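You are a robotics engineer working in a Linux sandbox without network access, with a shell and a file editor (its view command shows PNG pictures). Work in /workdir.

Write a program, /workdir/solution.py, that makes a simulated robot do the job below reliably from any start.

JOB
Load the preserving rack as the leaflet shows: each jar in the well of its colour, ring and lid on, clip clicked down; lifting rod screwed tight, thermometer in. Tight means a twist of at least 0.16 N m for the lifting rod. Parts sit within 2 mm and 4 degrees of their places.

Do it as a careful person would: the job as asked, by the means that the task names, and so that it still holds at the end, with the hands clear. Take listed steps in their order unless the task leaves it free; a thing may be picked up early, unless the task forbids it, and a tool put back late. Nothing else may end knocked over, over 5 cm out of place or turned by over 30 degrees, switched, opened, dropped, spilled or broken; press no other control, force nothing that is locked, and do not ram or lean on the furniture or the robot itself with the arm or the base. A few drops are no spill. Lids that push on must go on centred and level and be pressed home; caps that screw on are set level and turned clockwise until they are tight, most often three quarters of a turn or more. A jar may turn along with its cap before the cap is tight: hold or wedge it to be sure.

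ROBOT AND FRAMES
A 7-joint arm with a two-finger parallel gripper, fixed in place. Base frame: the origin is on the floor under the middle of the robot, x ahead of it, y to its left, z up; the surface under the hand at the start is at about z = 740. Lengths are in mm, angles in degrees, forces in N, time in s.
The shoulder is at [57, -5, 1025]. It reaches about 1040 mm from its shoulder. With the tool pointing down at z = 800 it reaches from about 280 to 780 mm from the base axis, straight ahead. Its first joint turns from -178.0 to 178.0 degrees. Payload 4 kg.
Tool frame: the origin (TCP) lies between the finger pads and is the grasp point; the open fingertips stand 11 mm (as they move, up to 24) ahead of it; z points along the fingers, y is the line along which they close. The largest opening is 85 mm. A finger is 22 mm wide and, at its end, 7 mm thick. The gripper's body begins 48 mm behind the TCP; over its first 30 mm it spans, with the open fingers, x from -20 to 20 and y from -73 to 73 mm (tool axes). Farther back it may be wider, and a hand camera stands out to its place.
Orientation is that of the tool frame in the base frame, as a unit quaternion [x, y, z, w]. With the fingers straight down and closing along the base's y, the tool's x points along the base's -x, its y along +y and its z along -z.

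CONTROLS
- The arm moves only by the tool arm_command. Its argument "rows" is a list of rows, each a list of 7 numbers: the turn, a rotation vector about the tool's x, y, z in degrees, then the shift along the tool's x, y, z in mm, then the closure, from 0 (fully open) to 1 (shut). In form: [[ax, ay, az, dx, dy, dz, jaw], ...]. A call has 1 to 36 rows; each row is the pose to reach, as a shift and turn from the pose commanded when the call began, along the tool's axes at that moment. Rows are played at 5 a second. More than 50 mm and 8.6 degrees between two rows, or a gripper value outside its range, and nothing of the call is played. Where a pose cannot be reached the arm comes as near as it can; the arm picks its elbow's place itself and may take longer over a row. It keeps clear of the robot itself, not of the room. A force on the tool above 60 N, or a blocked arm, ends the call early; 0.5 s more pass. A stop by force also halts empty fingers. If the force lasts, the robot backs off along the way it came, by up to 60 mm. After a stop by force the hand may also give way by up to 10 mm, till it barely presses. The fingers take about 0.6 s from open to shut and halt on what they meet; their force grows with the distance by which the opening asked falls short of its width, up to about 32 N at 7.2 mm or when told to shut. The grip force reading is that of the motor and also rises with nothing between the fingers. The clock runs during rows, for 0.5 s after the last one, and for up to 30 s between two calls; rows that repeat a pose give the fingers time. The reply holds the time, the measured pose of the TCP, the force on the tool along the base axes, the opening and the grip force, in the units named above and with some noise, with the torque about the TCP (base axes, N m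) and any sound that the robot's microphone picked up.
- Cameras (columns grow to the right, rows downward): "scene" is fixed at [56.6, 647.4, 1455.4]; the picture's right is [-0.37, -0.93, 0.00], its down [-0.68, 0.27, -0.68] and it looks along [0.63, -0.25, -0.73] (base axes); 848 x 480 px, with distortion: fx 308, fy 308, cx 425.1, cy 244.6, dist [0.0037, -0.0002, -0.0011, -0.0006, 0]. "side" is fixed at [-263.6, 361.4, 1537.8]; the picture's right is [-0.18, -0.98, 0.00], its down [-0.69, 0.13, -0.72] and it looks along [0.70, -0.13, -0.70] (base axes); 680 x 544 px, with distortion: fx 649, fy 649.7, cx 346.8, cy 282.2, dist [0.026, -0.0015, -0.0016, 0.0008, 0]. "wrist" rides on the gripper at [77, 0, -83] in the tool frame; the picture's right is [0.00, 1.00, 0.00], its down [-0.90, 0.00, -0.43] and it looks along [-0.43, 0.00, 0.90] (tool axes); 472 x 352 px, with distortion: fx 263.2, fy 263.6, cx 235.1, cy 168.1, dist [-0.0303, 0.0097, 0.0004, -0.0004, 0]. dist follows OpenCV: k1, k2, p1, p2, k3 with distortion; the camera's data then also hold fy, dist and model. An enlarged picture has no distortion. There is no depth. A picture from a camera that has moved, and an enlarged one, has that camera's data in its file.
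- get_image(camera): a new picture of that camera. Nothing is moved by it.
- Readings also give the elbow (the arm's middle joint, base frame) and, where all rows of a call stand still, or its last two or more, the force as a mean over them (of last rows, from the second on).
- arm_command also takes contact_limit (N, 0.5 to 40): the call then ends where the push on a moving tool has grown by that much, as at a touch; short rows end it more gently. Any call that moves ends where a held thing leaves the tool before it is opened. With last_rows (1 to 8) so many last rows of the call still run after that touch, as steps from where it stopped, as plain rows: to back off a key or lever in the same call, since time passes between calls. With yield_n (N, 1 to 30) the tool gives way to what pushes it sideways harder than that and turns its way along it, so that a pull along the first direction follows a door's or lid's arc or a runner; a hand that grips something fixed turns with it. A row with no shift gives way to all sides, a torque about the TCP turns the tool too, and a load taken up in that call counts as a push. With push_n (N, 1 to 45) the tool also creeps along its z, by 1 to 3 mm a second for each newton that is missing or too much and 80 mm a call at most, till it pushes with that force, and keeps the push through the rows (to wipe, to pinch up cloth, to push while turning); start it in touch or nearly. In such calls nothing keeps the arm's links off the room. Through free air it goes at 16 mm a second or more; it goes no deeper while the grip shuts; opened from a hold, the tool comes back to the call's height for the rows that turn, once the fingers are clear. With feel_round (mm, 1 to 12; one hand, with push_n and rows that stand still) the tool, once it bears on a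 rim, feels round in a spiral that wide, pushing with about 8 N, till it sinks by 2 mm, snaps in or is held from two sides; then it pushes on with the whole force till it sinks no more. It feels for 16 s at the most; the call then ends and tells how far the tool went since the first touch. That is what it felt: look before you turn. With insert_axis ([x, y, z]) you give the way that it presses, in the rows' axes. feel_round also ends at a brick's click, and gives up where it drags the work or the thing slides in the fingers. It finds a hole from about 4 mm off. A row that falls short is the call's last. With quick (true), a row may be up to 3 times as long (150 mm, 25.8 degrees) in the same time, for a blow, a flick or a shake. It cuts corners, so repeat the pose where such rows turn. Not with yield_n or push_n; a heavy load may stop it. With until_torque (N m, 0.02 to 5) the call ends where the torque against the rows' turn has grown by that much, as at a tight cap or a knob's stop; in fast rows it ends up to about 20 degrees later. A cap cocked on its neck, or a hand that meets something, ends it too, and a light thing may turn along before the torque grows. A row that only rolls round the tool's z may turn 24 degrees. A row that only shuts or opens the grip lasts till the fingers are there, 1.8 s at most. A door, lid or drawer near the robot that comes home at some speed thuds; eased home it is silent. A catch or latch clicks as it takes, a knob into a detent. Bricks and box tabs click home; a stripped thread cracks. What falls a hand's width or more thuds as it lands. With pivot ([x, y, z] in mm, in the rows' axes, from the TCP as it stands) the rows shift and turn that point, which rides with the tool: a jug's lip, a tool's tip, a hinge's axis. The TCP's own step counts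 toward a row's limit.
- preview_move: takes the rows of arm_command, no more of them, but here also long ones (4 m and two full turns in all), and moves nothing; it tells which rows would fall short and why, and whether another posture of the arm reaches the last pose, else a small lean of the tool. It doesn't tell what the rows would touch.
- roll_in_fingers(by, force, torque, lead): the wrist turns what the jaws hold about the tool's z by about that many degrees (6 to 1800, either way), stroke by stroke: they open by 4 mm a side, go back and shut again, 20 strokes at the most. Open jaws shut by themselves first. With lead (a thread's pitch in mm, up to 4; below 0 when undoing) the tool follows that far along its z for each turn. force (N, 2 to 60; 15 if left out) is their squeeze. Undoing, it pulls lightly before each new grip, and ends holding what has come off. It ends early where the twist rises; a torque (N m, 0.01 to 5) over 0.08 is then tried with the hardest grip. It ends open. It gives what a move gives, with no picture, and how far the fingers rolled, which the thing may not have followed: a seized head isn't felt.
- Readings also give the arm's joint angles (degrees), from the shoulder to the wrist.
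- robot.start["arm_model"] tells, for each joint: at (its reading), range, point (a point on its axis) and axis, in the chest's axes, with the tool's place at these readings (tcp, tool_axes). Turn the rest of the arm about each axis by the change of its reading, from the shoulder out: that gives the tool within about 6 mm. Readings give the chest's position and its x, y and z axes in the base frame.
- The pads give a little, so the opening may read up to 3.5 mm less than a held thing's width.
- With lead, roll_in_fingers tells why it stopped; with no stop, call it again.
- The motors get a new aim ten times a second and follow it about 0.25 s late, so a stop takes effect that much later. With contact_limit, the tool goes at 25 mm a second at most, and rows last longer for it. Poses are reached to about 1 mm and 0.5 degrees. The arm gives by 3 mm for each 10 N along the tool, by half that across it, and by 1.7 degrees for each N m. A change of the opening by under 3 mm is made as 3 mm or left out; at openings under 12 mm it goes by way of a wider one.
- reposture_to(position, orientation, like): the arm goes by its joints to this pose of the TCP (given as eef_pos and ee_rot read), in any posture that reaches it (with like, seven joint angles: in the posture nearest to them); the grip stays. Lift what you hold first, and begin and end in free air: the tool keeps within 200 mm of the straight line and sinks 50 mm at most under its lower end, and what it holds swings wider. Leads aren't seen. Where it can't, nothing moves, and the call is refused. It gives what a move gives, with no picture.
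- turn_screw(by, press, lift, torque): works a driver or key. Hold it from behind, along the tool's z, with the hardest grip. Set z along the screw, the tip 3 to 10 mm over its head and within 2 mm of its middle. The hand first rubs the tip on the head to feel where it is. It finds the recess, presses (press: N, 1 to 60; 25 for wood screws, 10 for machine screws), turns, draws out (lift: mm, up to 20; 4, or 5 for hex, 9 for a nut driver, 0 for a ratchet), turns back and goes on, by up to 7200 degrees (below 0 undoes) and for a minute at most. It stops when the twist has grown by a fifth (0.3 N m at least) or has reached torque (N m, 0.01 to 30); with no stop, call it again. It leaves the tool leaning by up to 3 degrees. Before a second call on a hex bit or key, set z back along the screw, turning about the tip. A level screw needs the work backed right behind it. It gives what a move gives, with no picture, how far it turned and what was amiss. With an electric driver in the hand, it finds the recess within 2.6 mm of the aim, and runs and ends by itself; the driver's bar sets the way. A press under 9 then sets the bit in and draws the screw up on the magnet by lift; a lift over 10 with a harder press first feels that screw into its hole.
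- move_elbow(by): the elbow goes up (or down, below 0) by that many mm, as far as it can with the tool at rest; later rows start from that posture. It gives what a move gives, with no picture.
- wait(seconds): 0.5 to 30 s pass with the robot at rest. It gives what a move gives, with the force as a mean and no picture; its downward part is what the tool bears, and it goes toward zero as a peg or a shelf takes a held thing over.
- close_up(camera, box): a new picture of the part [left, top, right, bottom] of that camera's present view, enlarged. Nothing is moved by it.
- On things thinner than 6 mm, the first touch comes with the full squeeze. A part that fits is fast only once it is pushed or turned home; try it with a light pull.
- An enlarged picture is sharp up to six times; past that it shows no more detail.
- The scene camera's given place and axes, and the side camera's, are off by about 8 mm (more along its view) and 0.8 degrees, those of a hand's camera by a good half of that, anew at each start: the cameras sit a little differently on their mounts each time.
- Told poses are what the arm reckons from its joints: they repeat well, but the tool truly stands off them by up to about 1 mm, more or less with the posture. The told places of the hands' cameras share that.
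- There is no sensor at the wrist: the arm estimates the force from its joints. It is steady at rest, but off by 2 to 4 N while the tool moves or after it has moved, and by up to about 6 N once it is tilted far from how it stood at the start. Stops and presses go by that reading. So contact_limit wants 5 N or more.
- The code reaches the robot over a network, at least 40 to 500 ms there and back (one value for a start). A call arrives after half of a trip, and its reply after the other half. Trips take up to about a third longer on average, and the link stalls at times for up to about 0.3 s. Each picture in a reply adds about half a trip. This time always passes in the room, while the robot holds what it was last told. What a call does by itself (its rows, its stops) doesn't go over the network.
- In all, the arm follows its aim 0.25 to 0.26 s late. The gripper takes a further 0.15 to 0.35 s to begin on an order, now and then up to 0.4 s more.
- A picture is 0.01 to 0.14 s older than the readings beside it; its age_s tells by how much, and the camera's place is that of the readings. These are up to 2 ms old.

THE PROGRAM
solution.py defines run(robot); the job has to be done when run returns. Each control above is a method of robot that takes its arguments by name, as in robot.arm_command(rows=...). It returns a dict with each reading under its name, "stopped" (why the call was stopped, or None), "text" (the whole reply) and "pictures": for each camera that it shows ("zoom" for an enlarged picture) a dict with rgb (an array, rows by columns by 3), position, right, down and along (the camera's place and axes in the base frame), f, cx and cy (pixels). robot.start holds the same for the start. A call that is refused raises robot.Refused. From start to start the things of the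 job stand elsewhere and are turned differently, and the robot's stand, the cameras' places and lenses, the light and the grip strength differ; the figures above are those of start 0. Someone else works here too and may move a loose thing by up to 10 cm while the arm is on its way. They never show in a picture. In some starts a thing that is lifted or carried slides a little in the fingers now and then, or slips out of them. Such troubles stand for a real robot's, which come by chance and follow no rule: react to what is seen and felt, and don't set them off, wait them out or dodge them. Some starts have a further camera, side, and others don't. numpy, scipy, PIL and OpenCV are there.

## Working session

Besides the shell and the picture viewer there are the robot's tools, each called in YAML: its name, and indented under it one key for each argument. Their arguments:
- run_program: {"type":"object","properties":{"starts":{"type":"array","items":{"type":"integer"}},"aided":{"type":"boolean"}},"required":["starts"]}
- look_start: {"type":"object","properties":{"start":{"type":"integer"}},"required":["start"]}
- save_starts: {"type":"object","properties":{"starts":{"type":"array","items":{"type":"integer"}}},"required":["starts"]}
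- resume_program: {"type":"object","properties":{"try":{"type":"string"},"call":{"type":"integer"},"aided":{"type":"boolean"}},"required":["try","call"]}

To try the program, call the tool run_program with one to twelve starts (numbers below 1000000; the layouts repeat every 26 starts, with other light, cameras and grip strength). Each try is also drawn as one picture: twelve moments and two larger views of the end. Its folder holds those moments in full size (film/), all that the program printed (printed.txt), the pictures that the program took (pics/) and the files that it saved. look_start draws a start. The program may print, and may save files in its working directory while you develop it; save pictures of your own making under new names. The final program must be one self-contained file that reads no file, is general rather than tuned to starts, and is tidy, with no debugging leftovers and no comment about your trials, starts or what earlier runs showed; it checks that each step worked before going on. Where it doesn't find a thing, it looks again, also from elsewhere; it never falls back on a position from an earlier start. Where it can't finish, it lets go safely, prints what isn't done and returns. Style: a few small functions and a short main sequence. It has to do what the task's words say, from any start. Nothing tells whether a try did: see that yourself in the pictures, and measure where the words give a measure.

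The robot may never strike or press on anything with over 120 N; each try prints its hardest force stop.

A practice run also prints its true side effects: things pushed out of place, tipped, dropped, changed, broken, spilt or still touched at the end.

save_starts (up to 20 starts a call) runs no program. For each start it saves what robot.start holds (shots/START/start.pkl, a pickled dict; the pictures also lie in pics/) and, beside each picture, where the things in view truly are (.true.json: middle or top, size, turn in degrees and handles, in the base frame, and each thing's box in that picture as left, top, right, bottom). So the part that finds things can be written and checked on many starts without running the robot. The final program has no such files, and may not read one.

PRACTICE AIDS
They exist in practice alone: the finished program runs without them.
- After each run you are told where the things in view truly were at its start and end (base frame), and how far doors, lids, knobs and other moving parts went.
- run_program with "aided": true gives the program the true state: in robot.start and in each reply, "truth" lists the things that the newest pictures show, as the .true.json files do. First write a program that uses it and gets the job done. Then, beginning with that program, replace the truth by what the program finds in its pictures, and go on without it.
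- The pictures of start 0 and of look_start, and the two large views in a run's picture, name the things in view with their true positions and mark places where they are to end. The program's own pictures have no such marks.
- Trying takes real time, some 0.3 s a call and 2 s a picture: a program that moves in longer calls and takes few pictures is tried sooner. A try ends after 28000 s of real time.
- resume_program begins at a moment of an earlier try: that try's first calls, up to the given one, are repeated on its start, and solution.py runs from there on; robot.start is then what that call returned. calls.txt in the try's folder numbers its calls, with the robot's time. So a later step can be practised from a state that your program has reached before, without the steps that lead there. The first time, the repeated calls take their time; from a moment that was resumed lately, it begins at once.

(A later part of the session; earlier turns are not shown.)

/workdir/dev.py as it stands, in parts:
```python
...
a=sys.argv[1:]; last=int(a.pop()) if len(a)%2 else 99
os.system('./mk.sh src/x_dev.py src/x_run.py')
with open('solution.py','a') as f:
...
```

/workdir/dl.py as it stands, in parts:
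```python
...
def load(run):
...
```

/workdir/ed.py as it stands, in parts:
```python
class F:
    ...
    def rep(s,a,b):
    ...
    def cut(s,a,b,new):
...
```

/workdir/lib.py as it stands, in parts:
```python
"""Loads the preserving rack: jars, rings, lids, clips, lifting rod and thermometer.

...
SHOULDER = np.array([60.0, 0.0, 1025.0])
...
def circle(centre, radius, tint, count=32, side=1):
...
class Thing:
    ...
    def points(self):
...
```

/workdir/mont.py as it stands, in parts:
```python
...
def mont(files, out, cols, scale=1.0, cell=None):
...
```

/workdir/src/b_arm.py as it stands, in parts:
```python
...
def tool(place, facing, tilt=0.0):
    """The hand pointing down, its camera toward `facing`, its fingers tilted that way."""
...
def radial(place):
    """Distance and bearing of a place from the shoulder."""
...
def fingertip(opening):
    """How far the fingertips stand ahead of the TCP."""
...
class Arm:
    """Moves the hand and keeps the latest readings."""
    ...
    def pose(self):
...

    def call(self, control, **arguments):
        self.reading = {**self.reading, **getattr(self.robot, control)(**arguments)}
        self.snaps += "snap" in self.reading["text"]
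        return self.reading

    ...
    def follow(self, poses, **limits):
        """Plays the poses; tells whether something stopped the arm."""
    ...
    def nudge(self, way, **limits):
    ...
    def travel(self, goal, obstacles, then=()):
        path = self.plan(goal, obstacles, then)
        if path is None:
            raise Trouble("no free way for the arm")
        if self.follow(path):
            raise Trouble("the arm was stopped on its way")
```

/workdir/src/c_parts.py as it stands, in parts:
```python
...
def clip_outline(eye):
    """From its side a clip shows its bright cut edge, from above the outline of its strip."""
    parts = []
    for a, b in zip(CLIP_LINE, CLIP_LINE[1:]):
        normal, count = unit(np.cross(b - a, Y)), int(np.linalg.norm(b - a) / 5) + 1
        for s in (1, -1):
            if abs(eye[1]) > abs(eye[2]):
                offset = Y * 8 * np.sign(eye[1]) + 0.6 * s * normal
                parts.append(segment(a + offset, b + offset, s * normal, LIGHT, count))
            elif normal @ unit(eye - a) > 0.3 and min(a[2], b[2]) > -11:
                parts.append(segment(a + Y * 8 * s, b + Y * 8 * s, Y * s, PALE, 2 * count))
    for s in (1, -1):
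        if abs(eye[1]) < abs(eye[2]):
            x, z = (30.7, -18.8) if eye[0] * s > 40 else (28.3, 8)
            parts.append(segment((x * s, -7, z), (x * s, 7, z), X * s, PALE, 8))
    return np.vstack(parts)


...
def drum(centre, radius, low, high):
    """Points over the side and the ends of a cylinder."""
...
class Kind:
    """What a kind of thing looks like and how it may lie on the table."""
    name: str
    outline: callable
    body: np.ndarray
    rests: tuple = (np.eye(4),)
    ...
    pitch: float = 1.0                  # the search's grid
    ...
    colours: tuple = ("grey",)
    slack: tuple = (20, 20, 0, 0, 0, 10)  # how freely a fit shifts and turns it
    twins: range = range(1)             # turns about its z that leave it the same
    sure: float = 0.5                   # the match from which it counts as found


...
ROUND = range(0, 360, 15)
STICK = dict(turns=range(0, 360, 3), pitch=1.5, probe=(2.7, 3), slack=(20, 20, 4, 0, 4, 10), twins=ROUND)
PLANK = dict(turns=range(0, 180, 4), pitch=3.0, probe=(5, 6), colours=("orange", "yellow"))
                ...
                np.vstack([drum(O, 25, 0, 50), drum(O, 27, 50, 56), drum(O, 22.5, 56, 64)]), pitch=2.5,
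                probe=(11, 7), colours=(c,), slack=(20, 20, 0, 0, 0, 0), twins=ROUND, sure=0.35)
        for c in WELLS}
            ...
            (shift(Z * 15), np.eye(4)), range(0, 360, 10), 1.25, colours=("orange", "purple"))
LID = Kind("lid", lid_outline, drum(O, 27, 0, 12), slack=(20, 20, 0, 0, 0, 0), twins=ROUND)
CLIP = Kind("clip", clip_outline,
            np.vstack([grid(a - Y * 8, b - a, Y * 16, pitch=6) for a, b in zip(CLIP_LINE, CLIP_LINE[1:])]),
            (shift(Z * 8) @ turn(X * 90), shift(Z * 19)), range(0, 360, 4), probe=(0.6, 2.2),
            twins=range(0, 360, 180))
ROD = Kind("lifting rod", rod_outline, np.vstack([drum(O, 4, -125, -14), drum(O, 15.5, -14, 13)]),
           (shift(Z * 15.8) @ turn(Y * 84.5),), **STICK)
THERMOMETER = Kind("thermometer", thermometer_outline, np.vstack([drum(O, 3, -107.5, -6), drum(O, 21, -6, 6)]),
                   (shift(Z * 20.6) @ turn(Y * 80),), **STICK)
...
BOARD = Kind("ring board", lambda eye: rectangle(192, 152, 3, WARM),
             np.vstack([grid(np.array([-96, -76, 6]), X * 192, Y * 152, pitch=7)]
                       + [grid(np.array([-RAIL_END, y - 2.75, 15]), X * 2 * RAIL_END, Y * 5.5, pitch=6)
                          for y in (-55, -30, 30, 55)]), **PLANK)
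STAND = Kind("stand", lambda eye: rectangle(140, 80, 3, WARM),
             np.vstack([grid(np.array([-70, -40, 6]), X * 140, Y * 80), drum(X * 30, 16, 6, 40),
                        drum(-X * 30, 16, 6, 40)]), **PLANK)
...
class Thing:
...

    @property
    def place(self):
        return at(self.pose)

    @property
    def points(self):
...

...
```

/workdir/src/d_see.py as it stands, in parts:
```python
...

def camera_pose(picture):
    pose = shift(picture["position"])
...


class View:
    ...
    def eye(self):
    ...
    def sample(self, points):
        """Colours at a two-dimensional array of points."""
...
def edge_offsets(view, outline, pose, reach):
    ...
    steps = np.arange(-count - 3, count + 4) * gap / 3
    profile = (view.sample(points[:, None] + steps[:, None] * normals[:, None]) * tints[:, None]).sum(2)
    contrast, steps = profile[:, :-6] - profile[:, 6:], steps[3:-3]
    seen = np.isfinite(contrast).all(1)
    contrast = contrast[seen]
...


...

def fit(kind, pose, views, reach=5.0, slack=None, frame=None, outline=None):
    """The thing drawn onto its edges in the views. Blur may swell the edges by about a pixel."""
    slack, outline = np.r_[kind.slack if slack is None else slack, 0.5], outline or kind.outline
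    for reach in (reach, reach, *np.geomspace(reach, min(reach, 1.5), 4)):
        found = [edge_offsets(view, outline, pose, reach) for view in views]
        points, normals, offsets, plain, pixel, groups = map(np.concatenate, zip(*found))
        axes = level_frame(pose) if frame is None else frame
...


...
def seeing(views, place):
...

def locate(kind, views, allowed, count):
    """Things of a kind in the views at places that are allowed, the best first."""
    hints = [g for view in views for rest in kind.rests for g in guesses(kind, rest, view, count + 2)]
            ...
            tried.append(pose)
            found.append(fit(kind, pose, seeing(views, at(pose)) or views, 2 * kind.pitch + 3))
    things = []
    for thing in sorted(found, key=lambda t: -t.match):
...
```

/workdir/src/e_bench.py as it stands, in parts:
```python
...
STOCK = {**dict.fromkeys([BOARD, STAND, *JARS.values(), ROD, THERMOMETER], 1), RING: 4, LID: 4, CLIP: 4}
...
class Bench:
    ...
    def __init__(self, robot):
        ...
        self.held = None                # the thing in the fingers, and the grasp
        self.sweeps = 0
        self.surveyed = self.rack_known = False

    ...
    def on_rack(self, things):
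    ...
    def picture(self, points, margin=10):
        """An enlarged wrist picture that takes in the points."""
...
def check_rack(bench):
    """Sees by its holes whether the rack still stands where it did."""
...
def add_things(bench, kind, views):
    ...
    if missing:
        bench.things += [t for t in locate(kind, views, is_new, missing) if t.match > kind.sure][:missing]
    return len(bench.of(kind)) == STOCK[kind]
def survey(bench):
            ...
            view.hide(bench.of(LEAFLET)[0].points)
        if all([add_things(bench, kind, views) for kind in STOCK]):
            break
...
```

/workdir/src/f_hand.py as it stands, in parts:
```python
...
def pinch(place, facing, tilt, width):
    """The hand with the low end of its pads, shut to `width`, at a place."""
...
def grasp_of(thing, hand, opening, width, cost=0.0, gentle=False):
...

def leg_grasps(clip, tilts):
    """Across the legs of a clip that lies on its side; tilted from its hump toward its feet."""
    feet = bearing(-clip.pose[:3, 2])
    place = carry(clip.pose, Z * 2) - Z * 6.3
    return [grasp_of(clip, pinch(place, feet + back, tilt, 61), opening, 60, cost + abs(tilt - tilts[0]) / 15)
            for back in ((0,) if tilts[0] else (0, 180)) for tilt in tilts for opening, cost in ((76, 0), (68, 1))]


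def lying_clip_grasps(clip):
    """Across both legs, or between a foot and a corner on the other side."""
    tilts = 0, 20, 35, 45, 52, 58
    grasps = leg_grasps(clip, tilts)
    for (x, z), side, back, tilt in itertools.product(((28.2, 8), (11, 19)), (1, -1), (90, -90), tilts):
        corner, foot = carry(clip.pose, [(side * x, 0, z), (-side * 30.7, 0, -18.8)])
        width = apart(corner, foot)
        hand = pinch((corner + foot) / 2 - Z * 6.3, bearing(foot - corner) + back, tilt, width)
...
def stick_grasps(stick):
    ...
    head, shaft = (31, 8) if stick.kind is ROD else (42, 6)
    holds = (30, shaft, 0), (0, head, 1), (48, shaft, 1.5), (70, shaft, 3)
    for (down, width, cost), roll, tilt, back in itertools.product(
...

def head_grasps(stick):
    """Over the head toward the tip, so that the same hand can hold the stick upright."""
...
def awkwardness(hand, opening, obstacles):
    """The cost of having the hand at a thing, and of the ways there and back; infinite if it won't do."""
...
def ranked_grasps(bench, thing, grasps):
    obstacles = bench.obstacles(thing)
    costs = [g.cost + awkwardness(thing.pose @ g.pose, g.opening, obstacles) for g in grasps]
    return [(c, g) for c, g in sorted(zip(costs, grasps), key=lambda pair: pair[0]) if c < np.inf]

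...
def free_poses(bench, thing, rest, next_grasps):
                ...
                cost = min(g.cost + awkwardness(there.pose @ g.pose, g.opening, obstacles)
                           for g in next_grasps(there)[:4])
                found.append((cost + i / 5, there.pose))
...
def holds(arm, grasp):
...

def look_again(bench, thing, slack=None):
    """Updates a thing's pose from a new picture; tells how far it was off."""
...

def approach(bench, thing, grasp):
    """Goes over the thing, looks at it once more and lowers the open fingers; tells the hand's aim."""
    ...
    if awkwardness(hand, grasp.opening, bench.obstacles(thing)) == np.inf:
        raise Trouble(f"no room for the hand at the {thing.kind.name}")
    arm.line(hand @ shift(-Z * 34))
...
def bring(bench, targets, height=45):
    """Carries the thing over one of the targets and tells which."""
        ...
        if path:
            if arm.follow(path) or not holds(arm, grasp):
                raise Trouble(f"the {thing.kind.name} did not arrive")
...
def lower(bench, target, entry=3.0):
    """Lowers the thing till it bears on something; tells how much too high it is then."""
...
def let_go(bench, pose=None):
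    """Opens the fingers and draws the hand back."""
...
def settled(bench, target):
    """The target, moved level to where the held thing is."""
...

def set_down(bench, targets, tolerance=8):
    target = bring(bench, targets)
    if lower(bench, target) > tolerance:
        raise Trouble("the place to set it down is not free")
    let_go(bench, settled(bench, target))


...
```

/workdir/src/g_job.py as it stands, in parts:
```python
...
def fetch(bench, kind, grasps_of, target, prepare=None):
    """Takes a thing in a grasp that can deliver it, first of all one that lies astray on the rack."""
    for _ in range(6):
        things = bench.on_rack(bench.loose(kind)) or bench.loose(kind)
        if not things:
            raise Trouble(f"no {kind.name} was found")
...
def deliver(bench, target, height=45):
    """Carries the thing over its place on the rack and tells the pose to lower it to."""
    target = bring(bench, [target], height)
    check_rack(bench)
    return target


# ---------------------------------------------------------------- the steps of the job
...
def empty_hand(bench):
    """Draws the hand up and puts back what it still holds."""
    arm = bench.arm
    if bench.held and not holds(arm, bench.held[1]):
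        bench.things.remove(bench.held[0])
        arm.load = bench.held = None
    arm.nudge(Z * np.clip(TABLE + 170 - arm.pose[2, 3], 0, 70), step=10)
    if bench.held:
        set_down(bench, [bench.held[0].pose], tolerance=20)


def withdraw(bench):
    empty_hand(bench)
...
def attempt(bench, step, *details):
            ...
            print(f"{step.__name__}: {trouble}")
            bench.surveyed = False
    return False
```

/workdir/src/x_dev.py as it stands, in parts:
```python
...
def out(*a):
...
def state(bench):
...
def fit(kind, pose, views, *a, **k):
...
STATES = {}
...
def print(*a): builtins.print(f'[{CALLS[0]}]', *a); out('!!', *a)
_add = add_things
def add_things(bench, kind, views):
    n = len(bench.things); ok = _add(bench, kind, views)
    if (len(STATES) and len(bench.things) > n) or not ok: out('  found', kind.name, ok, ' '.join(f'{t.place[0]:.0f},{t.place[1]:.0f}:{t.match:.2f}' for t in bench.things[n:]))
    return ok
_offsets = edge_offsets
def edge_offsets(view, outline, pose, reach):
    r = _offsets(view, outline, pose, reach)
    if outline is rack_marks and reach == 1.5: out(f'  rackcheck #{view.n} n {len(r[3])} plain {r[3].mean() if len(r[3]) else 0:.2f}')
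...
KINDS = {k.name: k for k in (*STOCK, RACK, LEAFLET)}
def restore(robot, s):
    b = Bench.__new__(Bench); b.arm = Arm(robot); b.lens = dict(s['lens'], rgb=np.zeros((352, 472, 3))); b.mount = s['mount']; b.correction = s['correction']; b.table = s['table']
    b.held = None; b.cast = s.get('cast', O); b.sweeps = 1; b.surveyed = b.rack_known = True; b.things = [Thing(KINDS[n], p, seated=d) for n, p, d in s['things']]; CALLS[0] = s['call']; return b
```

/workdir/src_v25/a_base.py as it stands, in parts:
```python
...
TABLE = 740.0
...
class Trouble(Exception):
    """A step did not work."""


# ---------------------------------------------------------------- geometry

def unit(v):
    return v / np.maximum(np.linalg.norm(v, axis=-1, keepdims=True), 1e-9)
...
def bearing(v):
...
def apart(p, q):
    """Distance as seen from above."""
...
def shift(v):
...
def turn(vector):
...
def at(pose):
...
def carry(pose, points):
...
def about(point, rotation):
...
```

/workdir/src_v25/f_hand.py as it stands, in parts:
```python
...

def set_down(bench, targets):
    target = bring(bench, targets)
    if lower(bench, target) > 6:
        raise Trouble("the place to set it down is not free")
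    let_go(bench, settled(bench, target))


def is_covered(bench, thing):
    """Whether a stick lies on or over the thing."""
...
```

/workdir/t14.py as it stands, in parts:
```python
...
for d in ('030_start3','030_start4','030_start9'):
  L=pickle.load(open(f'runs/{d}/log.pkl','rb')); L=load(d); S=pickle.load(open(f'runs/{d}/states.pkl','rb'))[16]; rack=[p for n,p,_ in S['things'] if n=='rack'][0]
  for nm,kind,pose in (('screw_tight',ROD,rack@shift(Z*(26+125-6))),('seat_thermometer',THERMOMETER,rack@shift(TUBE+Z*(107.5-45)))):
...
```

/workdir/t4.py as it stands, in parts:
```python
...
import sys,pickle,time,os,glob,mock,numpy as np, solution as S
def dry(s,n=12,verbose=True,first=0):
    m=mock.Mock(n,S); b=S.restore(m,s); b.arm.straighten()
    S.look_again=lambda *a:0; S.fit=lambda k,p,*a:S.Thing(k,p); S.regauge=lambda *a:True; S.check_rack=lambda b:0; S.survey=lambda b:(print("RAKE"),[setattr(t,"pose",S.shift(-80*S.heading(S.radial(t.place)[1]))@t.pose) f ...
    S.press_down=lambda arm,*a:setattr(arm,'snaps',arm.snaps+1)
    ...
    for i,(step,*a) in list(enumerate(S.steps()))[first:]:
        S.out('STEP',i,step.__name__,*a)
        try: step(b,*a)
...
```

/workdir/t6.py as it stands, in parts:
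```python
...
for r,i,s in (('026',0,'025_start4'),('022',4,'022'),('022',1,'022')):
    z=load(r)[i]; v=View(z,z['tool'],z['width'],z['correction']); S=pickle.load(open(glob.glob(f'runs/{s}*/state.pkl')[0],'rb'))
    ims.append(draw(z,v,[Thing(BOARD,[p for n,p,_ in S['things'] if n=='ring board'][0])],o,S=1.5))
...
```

View /workdir/tmp/m.png

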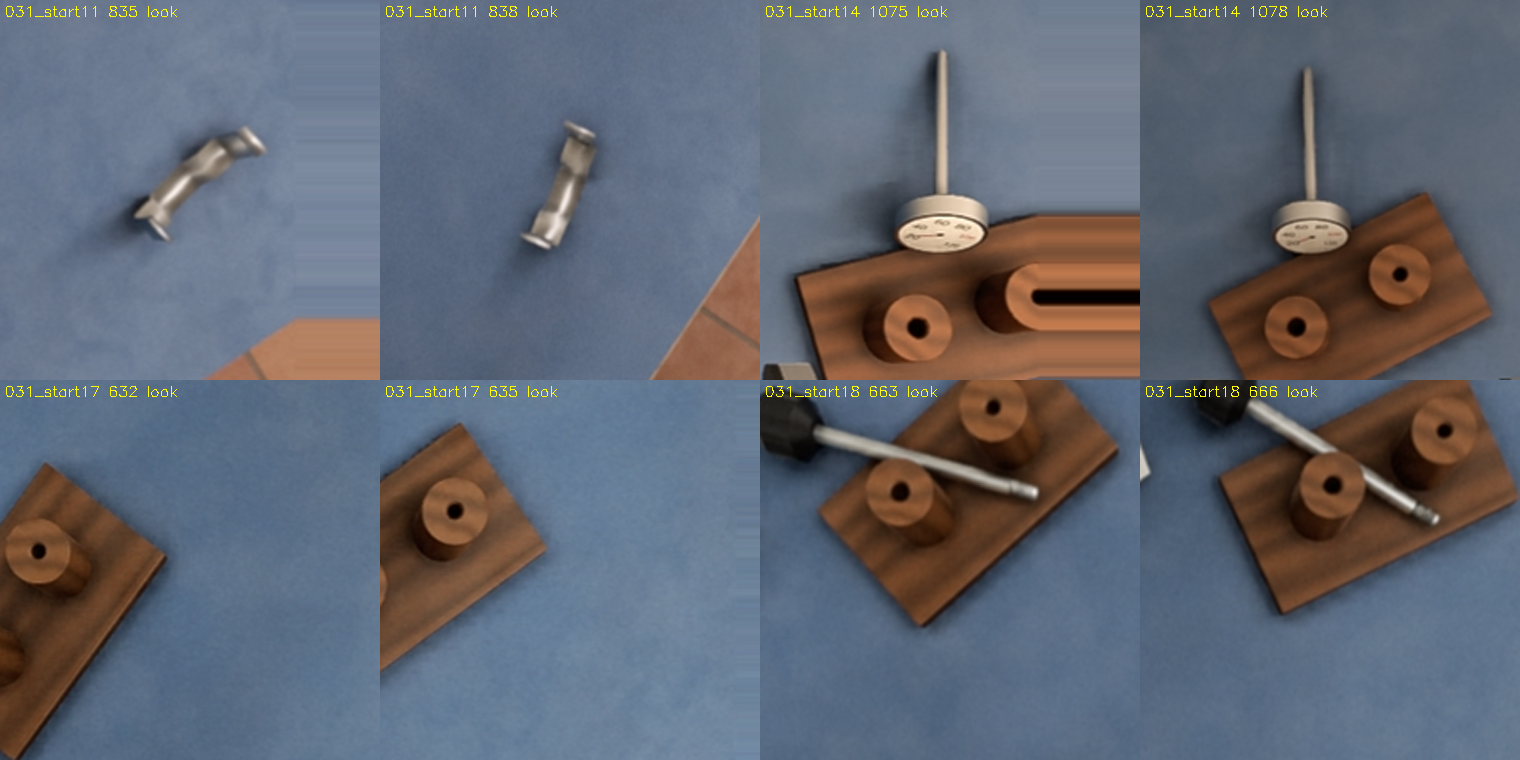

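```bash
cd /workdir; cat > slides.py <<'P'
import re,glob,sys,collections
N=collections.Counter()
for f in sorted(sum([glob.glob(f'runs/{r}*/log.txt') for r in sys.argv[1:]],[])):
    a=w=None
    for l in open(f):
        if 'approach' in l: a=l.split('approach ')[1].split(' polar')[0].split()[-1]+' '+l.split('open ')[1][:2]; w=None
        elif ' width ' in l: w=float(l.split()[-1]); N[a]+=1; w0=w
        elif 'TOUCH' in l: w=float(l.split(' w ')[1].split()[0])
        elif ' lower ' in l:
            e=[float(x) for x in re.findall(r'-?\d+\.\d*',l.split('err')[1])]
            if (abs(e[2])>1.7 or abs(w-w0)>1.4) and not (a=='rod 47' and '030' in f): print(f[5:16],l.split()[0],a,'high',e[2],'w',w0,w)
        elif 'regauge' in l and ' ring ' in l:
            e=[float(x) for x in re.findall(r'-?\d+\.\d*',l.split(' d ')[1])][:6]
            if max(map(abs,e[:3]))>1.5: print(f[5:16],l.split()[0],a,e)
print(N)
P
python slides.py 027 030 031
```

```text
027_start2/ [124] jar 74 high 3.8 w 52.8 52.8
027_start2/ [429] ring 19 [-0.4, 0.2, -1.7, -0.0, 1.6, 0.4]
027_start6/ [224] clip 76 high 15.1 w 61.2 59.7
027_start6/ [230] clip 76 high 2.5 w 61.2 59.7
027_start6/ [382] ring 19 [0.3, -0.1, -1.6, 0.0, 1.5, -0.1]
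027_start7/ [294] ring 19 [0.1, -0.2, -1.6, 0.0, 2.2, -0.4]
027_start7/ [629] clip 76 high 1.8 w 60.8 60.8
027_start7/ [788] rod 47 high 2.1 w 31.2 31.2
030_start0/ [268] ring 19 [1.6, 0.2, -1.0, -0.1, 0.6, 0.4]
030_start0/ [356] ring 19 [1.6, 0.3, 0.3, -0.1, -1.1, 0.7]
030_start1/ [320] ring 19 [0.6, 0.1, -1.7, -0.1, 2.0, 0.3]
030_start1/ [789] thermometer 54 high 2.0 w 41.2 41.2
030_start10 [360] ring 19 [0.4, -0.1, -1.6, 0.0, 2.4, -0.3]
030_start3/ [292] ring 19 [1.7, -0.3, -1.7, 0.1, 1.0, -0.7]
030_start4/ [290] ring 19 [0.8, 0.2, -1.7, -0.1, 0.3, 0.4]
030_start4/ [407] ring 19 [0.8, 0.0, -2.3, 0.0, -0.4, 0.0]
030_start4/ [439] ring 19 [1.5, -0.2, -2.4, 0.1, 0.2, -0.4]
030_start4/ [808] thermometer 18 high 1.8 w 6.0 6.0
030_start6/ [190] ring 19 [-0.1, 0.2, -2.0, -0.0, 2.5, 0.4]
030_start6/ [228] clip 76 high 3.6 w 61.2 60.9
030_start6/ [339] ring 19 [0.2, 0.3, -1.6, 0.0, 1.3, 0.7]
030_start6/ [359] lid 70 high -2.4 w 54.1 54.1
030_start8/ [193] ring 19 [-0.1, 0.3, -2.1, -0.1, 1.1, 0.6]
030_start8/ [310] ring 19 [0.8, 0.2, -1.7, 0.0, 2.0, 0.3]
030_start8/ [418] clip 76 high 1.9 w 60.7 60.7
030_start8/ [719] thermometer 54 high 2.3 w 42.2 42.2
030_start9/ [386] lid 70 high 1.9 w 54.0 54.0
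030_start9/ [530] clip 41 high 6.0 w 29.1 28.8
030_start9/ [561] clip 32 high 3.4 w 16.0 16.0
031_start11 [806] clip 70 high 11.8 w 57.0 0.0
031_start13 [298] ring 19 [0.4, 0.1, -2.0, -0.0, 1.2, 0.2]
031_start13 [445] ring 19 [0.5, 0.2, -1.8, -0.0, 0.8, 0.3]
031_start13 [735] rod 20 high 2.4 w 8.0 8.0
031_start13 [750] rod 47 high 1.9 w 31.9 31.9
031_start13 [785] thermometer 18 high 4.3 w 6.1 5.7
031_start14 [189] ring 19 [0.2, -0.4, -2.0, 0.1, 1.0, -0.9]
031_start14 [424] clip 32 high 5.3 w 16.0 16.0
031_start14 [430] clip 32 high 4.3 w 16.0 16.0
031_start14 [544] ring 19 [-0.5, -0.4, -1.7, 0.1, 1.9, -0.9]
031_start14 [648] ring 19 [0.5, 0.4, -1.6, -0.1, 1.9, 0.9]
031_start14 [679] ring 19 [0.5, -0.1, -1.9, 0.1, 1.9, -0.3]
031_start14 [718] lid 70 high 4.7 w 54.0 52.8
031_start14 [724] lid 70 high 4.4 w 54.0 52.8
031_start14 [919] clip 76 high 4.8 w 60.8 60.4
031_start14 [1097] rod 47 high 2.2 w 31.6 31.6
031_start15 [373] ring 19 [1.9, 0.2, -1.1, -0.1, 2.7, 0.5]
031_start15 [434] ring 19 [1.8, -0.5, -1.8, 0.1, 0.8, -1.0]
031_start18 [388] ring 19 [0.6, -0.1, -1.6, -0.0, 3.0, -0.3]
031_start18 [496] clip 76 high 2.3 w 60.9 60.9
031_start19 [201] ring 19 [-0.1, 0.1, -1.8, -0.1, 1.6, 0.3]
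031_start19 [422] clip 76 high 3.2 w 61.2 60.9
031_start19 [704] clip 76 high 1.9 w 60.9 60.9
031_start19 [755] rod 47 high 2.1 w 31.3 31.3
031_start20 [321] ring 19 [0.1, 0.0, -2.0, -0.0, 2.4, 0.1]
031_start21 [422] ring 19 [0.9, 0.2, -1.7, -0.0, 0.8, 0.3]
031_start21 [452] ring 19 [0.4, 0.0, -1.7, 0.0, 0.3, 0.1]
Counter({'clip 76': 108, 'jar 74': 84, 'ring 19': 80, 'clip 32': 80, 'lid 70': 78, 'rod 47': 17, 'thermometer 54': 13, 'thermometer 58': 9, 'thermometer 18': 8, 'rod 20': 8, 'clip 68': 5, 'clip 41': 3, 'clip 70': 3, 'rod 43': 2, 'clip 78': 1})
```

```bash
cd /workdir; cat mock.py | head -40; sed -n '/STEP 16/,/^\[930/p' runs/031_start17/log.txt | grep -vE "preview|found (ring|stand)|repo" | cut -c1-170 | head -20; cat > top.py <<'P'
"top.py RUN:STEP ... : plan view of what the program knows"
import sys,glob,pickle,mock,solution as S; from solution import *; from vz import mont
ims=[]
for a in sys.argv[1:]:
    r,_,k=a.partition(':'); d=f'runs/{r}'; s=pickle.load(open(d+'/states.pkl','rb'))[int(k)] if k else pickle.load(open(d+'/state.pkl','rb'))
    im=np.full((620,760,3),255,np.uint8); px=lambda p:np.int32(np.c_[380-np.atleast_2d(p)[:,1]*.5,610-np.atleast_2d(p)[:,0]*.5])
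    cv2.polylines(im,[px(s['table'][:,0])],True,(255,0,0))
    for R in (720,950): cv2.circle(im,tuple(px(SHOULDER)[0]),R//2,(200,200,200))
    for n,p,_ in s['things']:
        t=Thing(KINDS[n],p)
        for q,z in zip(px(t.points),t.points[:,2]): cv2.circle(im,tuple(q),0,(0,0,255) if n in('lifting rod','thermometer') else (int(min(200,z-740)),120,0),-1)
    cv2.putText(im,a,(5,15),0,.6,(0,0,0)); ims.append(im)
mont(ims,'tmp/m.png',2,1)
P
python top.py 031_start17:16 031_start18:16
```

```text
import pickle,numpy as np,json,cv2
from scipy.spatial.transform import Rotation as Rot
class Mock:
    class Refused(Exception): pass
    def __init__(s,n,S):
        s.S=S; s.start=pickle.load(open(f'/workdir/shots/{n}/start.pkl','rb')); s.start['truth']=json.load(open(f'/workdir/shots/{n}/pics/000_side.true.json'))['things']
        s.T=S.shift(s.start['eef_pos'])@S.turn(Rot.from_quat(s.start['ee_rot']).as_rotvec(degrees=True)); s.w=85; s.n=0
    def rd(s):
        s.n+=1; q=s.S.wrist_angles(s.T) or (0,0,0,0)
        return {'eef_pos':list(s.T[:3,3]),'ee_rot':list(Rot.from_matrix(s.T[:3,:3]).as_quat()),'width':s.w,'stopped':None,'text':'','joint angles':[0,0,0,*np.round(q)],'force':[0,0,0]}
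    def arm_command(s,rows,**k):
        assert 1<=len(rows)<=36; p=np.zeros(6)
        for r in rows:
            assert np.linalg.norm(r[3:6]-p[3:])<=50 and np.degrees((Rot.from_rotvec(p[:3],degrees=True).inv()*Rot.from_rotvec(r[:3],degrees=True)).magnitude())<=8.6,(r,p); p=np.array(r[:6])
        s.T=s.T@s.S.shift(p[3:])@s.S.turn(p[:3]); s.w=85*(1-rows[-1][6]); return s.rd()
    def preview_move(s,rows): return {'text':''}
    def reposture_to(s,position,orientation,like): s.T=s.S.shift(position)@s.S.turn(Rot.from_quat(orientation).as_rotvec(degrees=True)); return s.rd()
    def close_up(s,camera,box):
        assert 0<=box[0]<box[2]<=472 and 0<=box[1]<box[3]<=352,box
        return {'pictures':{'zoom':{'rgb':np.zeros((351,472,3),np.uint8)}}}
[572] STEP 16 seat_rod
[572] approach thermometer polar [877. -46. 773.  -8. -35. -55.] open 18 cost 2.3 t 584
[575]   look_again #99 thermometer m 0.78 d [-0.5 -0.6  0. ] [-0.  0.  0.] [ 664.6 -669.3  762.3] yaw -100.5 tilt 79.0 TRUE [674.0, -621.0, 752.0] yaw -10.0 tilt 80 z [72
[575]   look_again #99 thermometer m 0.81 d [ 0.3  0.6 -1.1] [-0.   0.1  0. ] [ 665.1 -669.6  761.2] yaw -100.5 tilt 79.1 
[580]   width 5.5
[585]    arm_ [460.5, -389.1, 774.3] F [-0.1, 0.2, 0.2] w 5.5 stopped in row 1: TOUCH  
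[585]   lower [558. -44. 774. -25.   8. -93.] err [ 0.4 -0.1  0.1] [0.1 0.4 0.2]
[587] approach lifting rod polar [899. -40. 772.   1. -35.   2.] open 0 cost 5.1 t 594
[590]   look_again #100 lifting rod m 0.98 d [ 0.8 -0.4  0. ] [ 0.  -0.   0.2] [ 762.7 -551.5  754.2] yaw -138.3 tilt 84.2 
[590]   look_again #100 lifting rod m 0.94 d [ 0.4 -0.4  2.9] [-0.  -0.4 -0.1] [ 762.1 -551.5  757.1] yaw -138.4 tilt 83.8 
[674]   found lifting rod True 783,-495:0.90
[674]   found thermometer True 435,-411:0.85
[674] !! seat_rod: no lifting rod can be taken
[751]   found lifting rod True 784,-495:0.97
[751]   found thermometer True 435,-412:0.89
[751] !! seat_rod: no lifting rod can be taken
[846]   found lifting rod True 784,-494:0.93
[846]   found thermometer True 436,-412:0.88
[846] approach lifting rod polar [880. -33. 771.  25. -33.  74.] open 20 cost 2.6 t 759
[850] !! seat_rod: no free way for the arm
```

View /workdir/tmp/m.png

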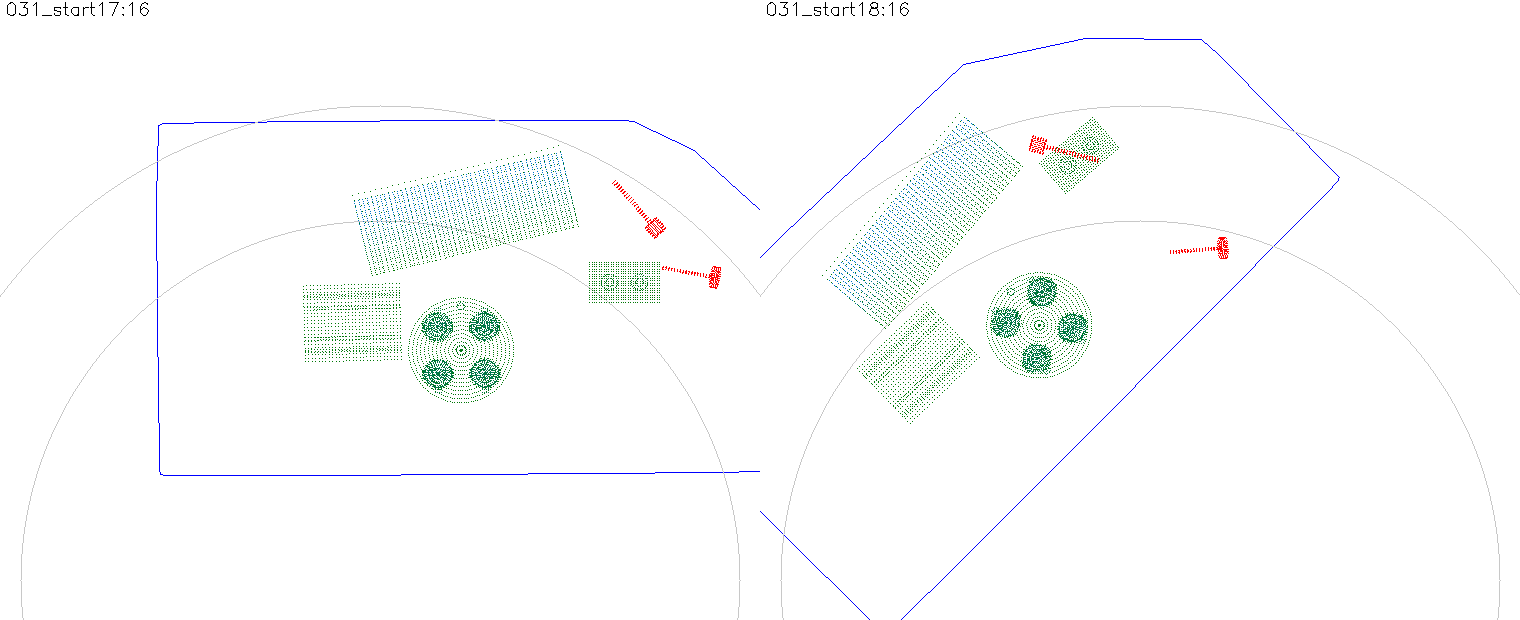

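```bash
cd /workdir; cp -r src src_v31; python - <<'P'
from ed import F
f=F('a_base.py')
f.rep('''    """A step did not work."""
''','''    """A step did not work."""


class Misfit(Trouble):
    """A planned move won't do after all; nothing has been touched."""
''')
f=F('b_arm.py')
f.rep('''    def call(self, control''','''    @property
    def is_holding(self):
        return self.width > self.opening + 0.7

    def call(self, control''')
f.rep('raise Trouble("no free way for the arm")','raise Misfit("no free way for the arm")')
f=F('c_parts.py')
f.rep('''            elif normal @ unit(eye - a) > 0.3 and min(a[2], b[2]) > -11:''','''            elif normal @ unit(eye - a) * np.sign(eye[2]) > 0.3 and min(a[2], b[2]) > -11:''')
f.rep("if eye[0] * s > 40 else","if eye[0] * s > 40 or eye[2] < 0 else")
f.rep('''    slack: tuple = (20, 20, 0, 0, 0, 10)  # how freely a fit shifts and turns it
''','')
f.rep("probe=(2.7, 3), slack=(20, 20, 4, 0, 4, 10), twins","probe=(2.7, 3), twins")
f.rep("colours=(c,), slack=(20, 20, 0, 0, 0, 0), twins","colours=(c,), twins")
f.rep("drum(O, 27, 0, 12), slack=(20, 20, 0, 0, 0, 0), twins","drum(O, 27, 0, 12), twins")
f.rep("(shift(Z * 8) @ turn(X * 90), shift(Z * 19)), range(0, 360, 4), probe=(0.6, 2.2),\n            twins","(shift(Z * 8) @ turn(X * 90), shift(Z * 19), shift(Z * 19.5) @ turn(X * 180)), range(0, 360, 4),\n            probe=(0.6, 2.2), twins")
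f=F('d_see.py')
f.rep('''def camera_pose(picture):''','''LEVEL, FREE = (20, 20, 0, 0, 0, 10), (20, 20, 4, 4, 4, 10)      # how freely a fit shifts and turns a thing


def camera_pose(picture):''')
f.rep('''def edge_offsets(view, outline, pose, reach):
    """For each edge point in view: how far out and how plainly the picture has that edge."""''','''def edge_offsets(view, outline, pose, reach, lenient=False):
    """For each edge point in view: how far out and how plainly the picture has that edge.

    A lenient look takes any change of colour for an edge, whatever the thing lies on.
    """''')
f.rep('''    profile = (view.sample(points[:, None] + steps[:, None] * normals[:, None]) * tints[:, None]).sum(2)
    contrast, steps = profile[:, :-6] - profile[:, 6:], steps[3:-3]
''','''    profile = view.sample(points[:, None] + steps[:, None] * normals[:, None])
    change, steps = profile[:, :-6] - profile[:, 6:], steps[3:-3]
    contrast = (change * tints[:, None]).sum(2)
    if lenient:
        contrast = np.maximum(contrast, 0.3 * np.linalg.norm(change, axis=2))
''')
f.rep('''def fit(kind, pose, views, reach=5.0, slack=None, frame=None, outline=None):''','''def fit(kind, pose, views, reach=5.0, slack=LEVEL, frame=None, outline=None, lenient=False):''')
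f.rep("np.r_[kind.slack if slack is None else slack, 0.5]","np.r_[slack, 0.5]")
f.rep("found = [edge_offsets(view, outline, pose, reach) for view in views]\n        points","found = [edge_offsets(view, outline, pose, reach, lenient) for view in views]\n        points")
f.rep('''def locate(kind, views, allowed, count):
    """Things of a kind in the views at places that are allowed, the best first."""''','''def locate(kind, views, allowed, count, astray=False):
    """Things of a kind in the views at places that are allowed, the best first.

    Things that are astray may lie askew on top of others.
    """''')
f.rep('''            found.append(fit(kind, pose, seeing(views, at(pose)) or views, 2 * kind.pitch + 3))
''','''            level = fit(kind, pose, seeing(views, at(pose)) or views, 2 * kind.pitch + 3)
            found.append(level)
            if astray and level.match < 0.85:
                askew = fit(kind, pose, level.views, 2 * kind.pitch + 3, FREE)
                found.append(Thing(kind, askew.pose, askew.match - 0.05, level.views))
''')
f=F('e_bench.py')
f.rep("        self.sweeps = 0\n","        self.tried = []                 # the poses in which the hand came for things in this step\n        self.sweeps = 0\n")
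f.rep("def add_things(bench, kind, views):","def add_things(bench, kind, views, astray):")
f.rep("        bench.things += [t for t in locate(kind, views, is_new, missing) if t.match > kind.sure][:missing]","        found = locate(kind, views, is_new, missing, astray)\n        bench.things += [thing for thing in found if thing.match > kind.sure][:missing]")
f.rep("add_things(bench, kind, views) for kind in STOCK","add_things(bench, kind, views, again or kind in (ROD, THERMOMETER)) for kind in STOCK")
f=F('f_hand.py')
f.cut('def leg_grasps(','def lying_clip_grasps(','''def leg_grasps(clip, tilts):
    """Across the legs. The tilt is that over a clip on its side, from its hump toward its feet."""
    grasps = []
    for twin, back, tilt, (opening, cost) in itertools.product(CLIP.twins, (0, 180), tilts, ((76, 0), (68, 1))):
        lying = Thing(CLIP, CLIP.rests[0] @ turn(Z * twin))
        feet = bearing(-lying.pose[:3, 2])
        hand = pinch(carry(lying.pose, Z * 2 * (tilt >= 0)) - Z * 6.3, feet + back, -tilt if back else tilt, 61)
        if tilt <= 0 or not back:
            grasps.append(grasp_of(lying, hand, opening, 60, cost + abs(tilt - tilts[0]) / 15))
    return grasps


''')
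f.rep('''    tilts = 0, 20, 35, 45, 52, 58
    grasps = leg_grasps(clip, tilts)
''','''    tilts = 0, 20, 35, 45, 52, 58
    if clip.pose[2, 2] < -0.7:
        return leg_grasps(clip, (-45, -40, -50))
    grasps = leg_grasps(clip, tilts)
''')
f.rep('"""Across both legs, or between a foot and a corner on the other side."""','"""Across both legs, or between a foot and a corner; a clip on its back is turned onto its side."""')
f.cut('    holds = (30, shaft, 0)','def head_grasps(','''    holds = [(down, shaft, 6, 12, cost) for down, cost in ((30, 0), (48, 1.5), (70, 3))]
    holds += [(0, head, 6, 12, 1), (27, shaft, 4, 8, 2)]
    for (down, width, depth, room, cost), roll, tilt, back in itertools.product(
            holds, range(-42, 43, 7), range(0, 55, 9), (0, 180)):
        place = stick.place - along * down
        hand = tool(place, bearing(along) + back, tilt) @ shift([8 * tilt / 45, 0, depth - fingertip(width)])
        grasps.append(grasp_of(stick, about(place, turn(along * roll)) @ hand, width + room, width,
                               cost + abs(roll) / 20 + tilt / 25))
    return grasps


''')
f.rep('''    obstacles = bench.obstacles(thing)
    costs = [g.cost + awkwardness(thing.pose @ g.pose, g.opening, obstacles) for g in grasps]
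''','''    """The grasps that will do, with their costs, the best first; one that was tried before costs more."""
    obstacles, costs = bench.obstacles(thing), []
    for grasp in grasps:
        hand = thing.pose @ grasp.pose
        repeats = sum(np.allclose(hand, pose, rtol=0, atol=[0.1, 0.1, 0.1, 8]) for pose in bench.tried)
        costs.append(grasp.cost + 2 * repeats + awkwardness(hand, grasp.opening, obstacles))
''')
f.rep("for g in next_grasps(there)[:4])","for g in next_grasps(there) if g.cost < 0.6)")
f.cut('def look_again(','def approach(','''def look_again(bench, thing, slack=LEVEL):
    """Updates a thing's pose from a new picture; tells how far it was off."""
    view = bench.picture(thing.points)
    for lenient, needed in ((False, 0.7 * thing.kind.sure), (not bench.on_rack([thing]), 0.6)):
        seen = fit(thing.kind, thing.pose, [view], 5, slack, lenient=lenient)
        if seen.match > needed:
            break
    else:
        bench.things.remove(thing)
        raise Trouble(f"the {thing.kind.name} is not where it should be")
    if thing.views and apart(seen.place, thing.place) < 5:
        seen = fit(thing.kind, seen.pose, [view] * 4 + thing.views, 2, lenient=lenient)
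    else:
        thing.views = []
    off = np.linalg.norm(seen.points - thing.points, axis=1).max()
    thing.pose = seen.pose
    return off


''')
f.rep('''    arm = bench.arm
    for _ in range(3):
        arm.opening = grasp.opening''','''    arm = bench.arm
    bench.tried.append(thing.pose @ grasp.pose)
    for _ in range(3):
        arm.opening = grasp.opening''')
f.rep('raise Trouble(f"no room for the hand','raise Misfit(f"no room for the hand')
f.rep("            if arm.follow(path) or not holds(arm, grasp):","            if arm.follow(path) or not arm.is_holding:")
f.rep('''def set_down(bench, targets, tolerance=8):
    target = bring(bench, targets)
    if lower(bench, target) > tolerance:
        raise Trouble("the place to set it down is not free")
    let_go(bench, settled(bench, target))
''','''def set_down(bench, targets):
    """Sets the thing down by touch, as it may have slid in the fingers."""
    target = bring(bench, targets)
    lower(bench, target, 20)
    if not bench.arm.is_holding:
        raise Trouble(f"the {bench.held[0].kind.name} slipped out")
    let_go(bench, settled(bench, target))
''')
f=F('g_job.py')
f.rep('''    target = bring(bench, [target], height)
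    check_rack(bench)
''','''    target = bring(bench, [target], height)
    if not holds(bench.arm, bench.held[1]):
        raise Trouble(f"the {bench.held[0].kind.name} has slid in the fingers")
    check_rack(bench)
''')
f.cut('''    arm = bench.arm
    if bench.held and not holds(arm, bench.held[1]):''','def withdraw(','''    arm = bench.arm
    arm.nudge(Z * np.clip(TABLE + 170 - arm.pose[2, 3], 0, 70), step=10)
    if bench.held and arm.is_holding:
        set_down(bench, [bench.held[0].pose])
    elif bench.held:
        bench.things.remove(bench.held[0])
        arm.load = bench.held = None


''')
f.rep('''    for _ in range(6):
        try:
            recover''','''    bench.tried = []
    for _ in range(10):
        try:
            recover''')
f.rep("            bench.surveyed = False","            bench.surveyed &= isinstance(trouble, Misfit)")
f=F('x_dev.py')
f.rep("def add_things(bench, kind, views):\n    n = len(bench.things); ok = _add(bench, kind, views)","def add_things(bench, kind, views, *a):\n    n = len(bench.things); ok = _add(bench, kind, views, *a)")
f.rep("if (len(STATES) and len(bench.things) > n) or not ok:","if (len(STATES) and len(bench.things) > n and kind not in (BOARD, STAND)) or not ok:")
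f.rep("def edge_offsets(view, outline, pose, reach):\n    r = _offsets(view, outline, pose, reach)","def edge_offsets(view, outline, pose, reach, *a):\n    r = _offsets(view, outline, pose, reach, *a)")
f.rep("b.held = None;","b.held = None; b.tried = [];")
P
python - <<'P'
s=open('/workdir/t4.py').read()
s=s.replace("S.fit=lambda k,p,*a:","S.Arm.is_holding=True; S.lower=LOWER; S.fit=lambda k,p,*a:").replace("def dry(","_l=S.lower\ndef LOWER(*a): _l(*a); return 0\ndef dry(")
s=s.replace('key=lambda t:S.radial(t.place)[0]*(t.kind is S.CLIP))','key=lambda t:S.radial(t.place)[0]*(t.kind is b.raked))').replace("def dry(","_r=S.rake_in\ndef RAKE(b,t): b.raked=t.kind; return _r(b,t)\nS.rake_in=RAKE\ndef dry(")
s=s.replace("        S.out('STEP'","        b.tried=[]; S.out('STEP'")
open('/workdir/t4.py','w').write(s)
P
python dev.py; python t4.py -v 031_start17:16 031_start18:16 031_start14:16; ./smoke.sh
```

```text
STEP 16 seat_rod
approach thermometer polar [877. -46. 774.  -9. -33. -55.] open 18 cost 2.1 t 1
  lower [559. -44. 774. -25.  10. -93.] err [ 0.  0. -6.] [-0.  0.  0.]
approach lifting rod polar [899. -40. 772.   1. -35.   2.] open 0 cost 5.1 t 1
RAKE
17 FAILS at 16 seat_rod no lifting rod can be taken
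STEP 16 seat_rod
approach lifting rod polar [886.  13. 775.  24. -34.  68.] open 43 cost 3.5 t 2
  lower [583.  69. 773.  37.   9.  88.] err [-0.  0. -6.] [0. 0. 0.]
approach lifting rod polar [580.  71. 767. -45.   1. -91.] open 47 cost 0.0 t 2
  lower [ 501.   67.  877.   36.  -15. -112.] err [-0. -0. -6.] [ 0.  0. -0.]
  lower [548.  21. 897.  39.   3. -85.] err [-0. -0. -6.] [-0.  0.  0.]
STEP 17 seat_thermometer
approach thermometer polar [676. -12. 773.   0.   0. -74.] open 18 cost 0.0 t 3
  lower [601.  -3. 773.   1. -15. -90.] err [ 0. -0. -6.] [ 0. -0. -0.]
approach thermometer polar [605.  -6. 768.  45.   1.  91.] open 58 cost 0.0 t 3
  lower [675.   4. 856. -20. -29. 146.] err [-0.  0. -6.] [ 0.  0. -0.]
  lower [632.  25. 863. -35.  -0.  91.] err [ 0.  0. -6.] [-0. -0.  0.]
18 ok 71
STEP 16 seat_rod
approach lifting rod polar [561.  22. 771.  -0.  -0.  83.] open 20 cost 0.0 t 6
  lower [606.  14. 771.   2.   0.  93.] err [ 0. -0. -6.] [0. 0. 0.]
approach lifting rod polar [605.  18. 767. -45.   1. -91.] open 47 cost 0.0 t 6
  lower [ 625.   17.  877.   34.  -21. -122.] err [ 0.  0. -6.] [ 0.  0. -0.]
  lower [ 554.   38.  897.   31.  -25. -128.] err [-0.  0. -6.] [ 0.  0. -0.]
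STEP 17 seat_thermometer
approach thermometer polar [858.  20. 780.   0. -27.   1.] open 18 cost 1.1 t 7
  lower [610.  14. 773.  32.  11.  81.] err [-0.  0. -6.] [-0. -0.  0.]
approach thermometer polar [605.  11. 768.  45.   1.  91.] open 58 cost 0.0 t 7
  lower [601.  15. 856. -25. -25. 135.] err [ 0.  0. -6.] [ 0.  0. -0.]
  lower [648.  40. 863. -35.  -3.  95.] err [ 0.  0. -6.] [-0. -0. -0.]
14 ok 71
[3] CRASH KeyError('smoke ok')
```

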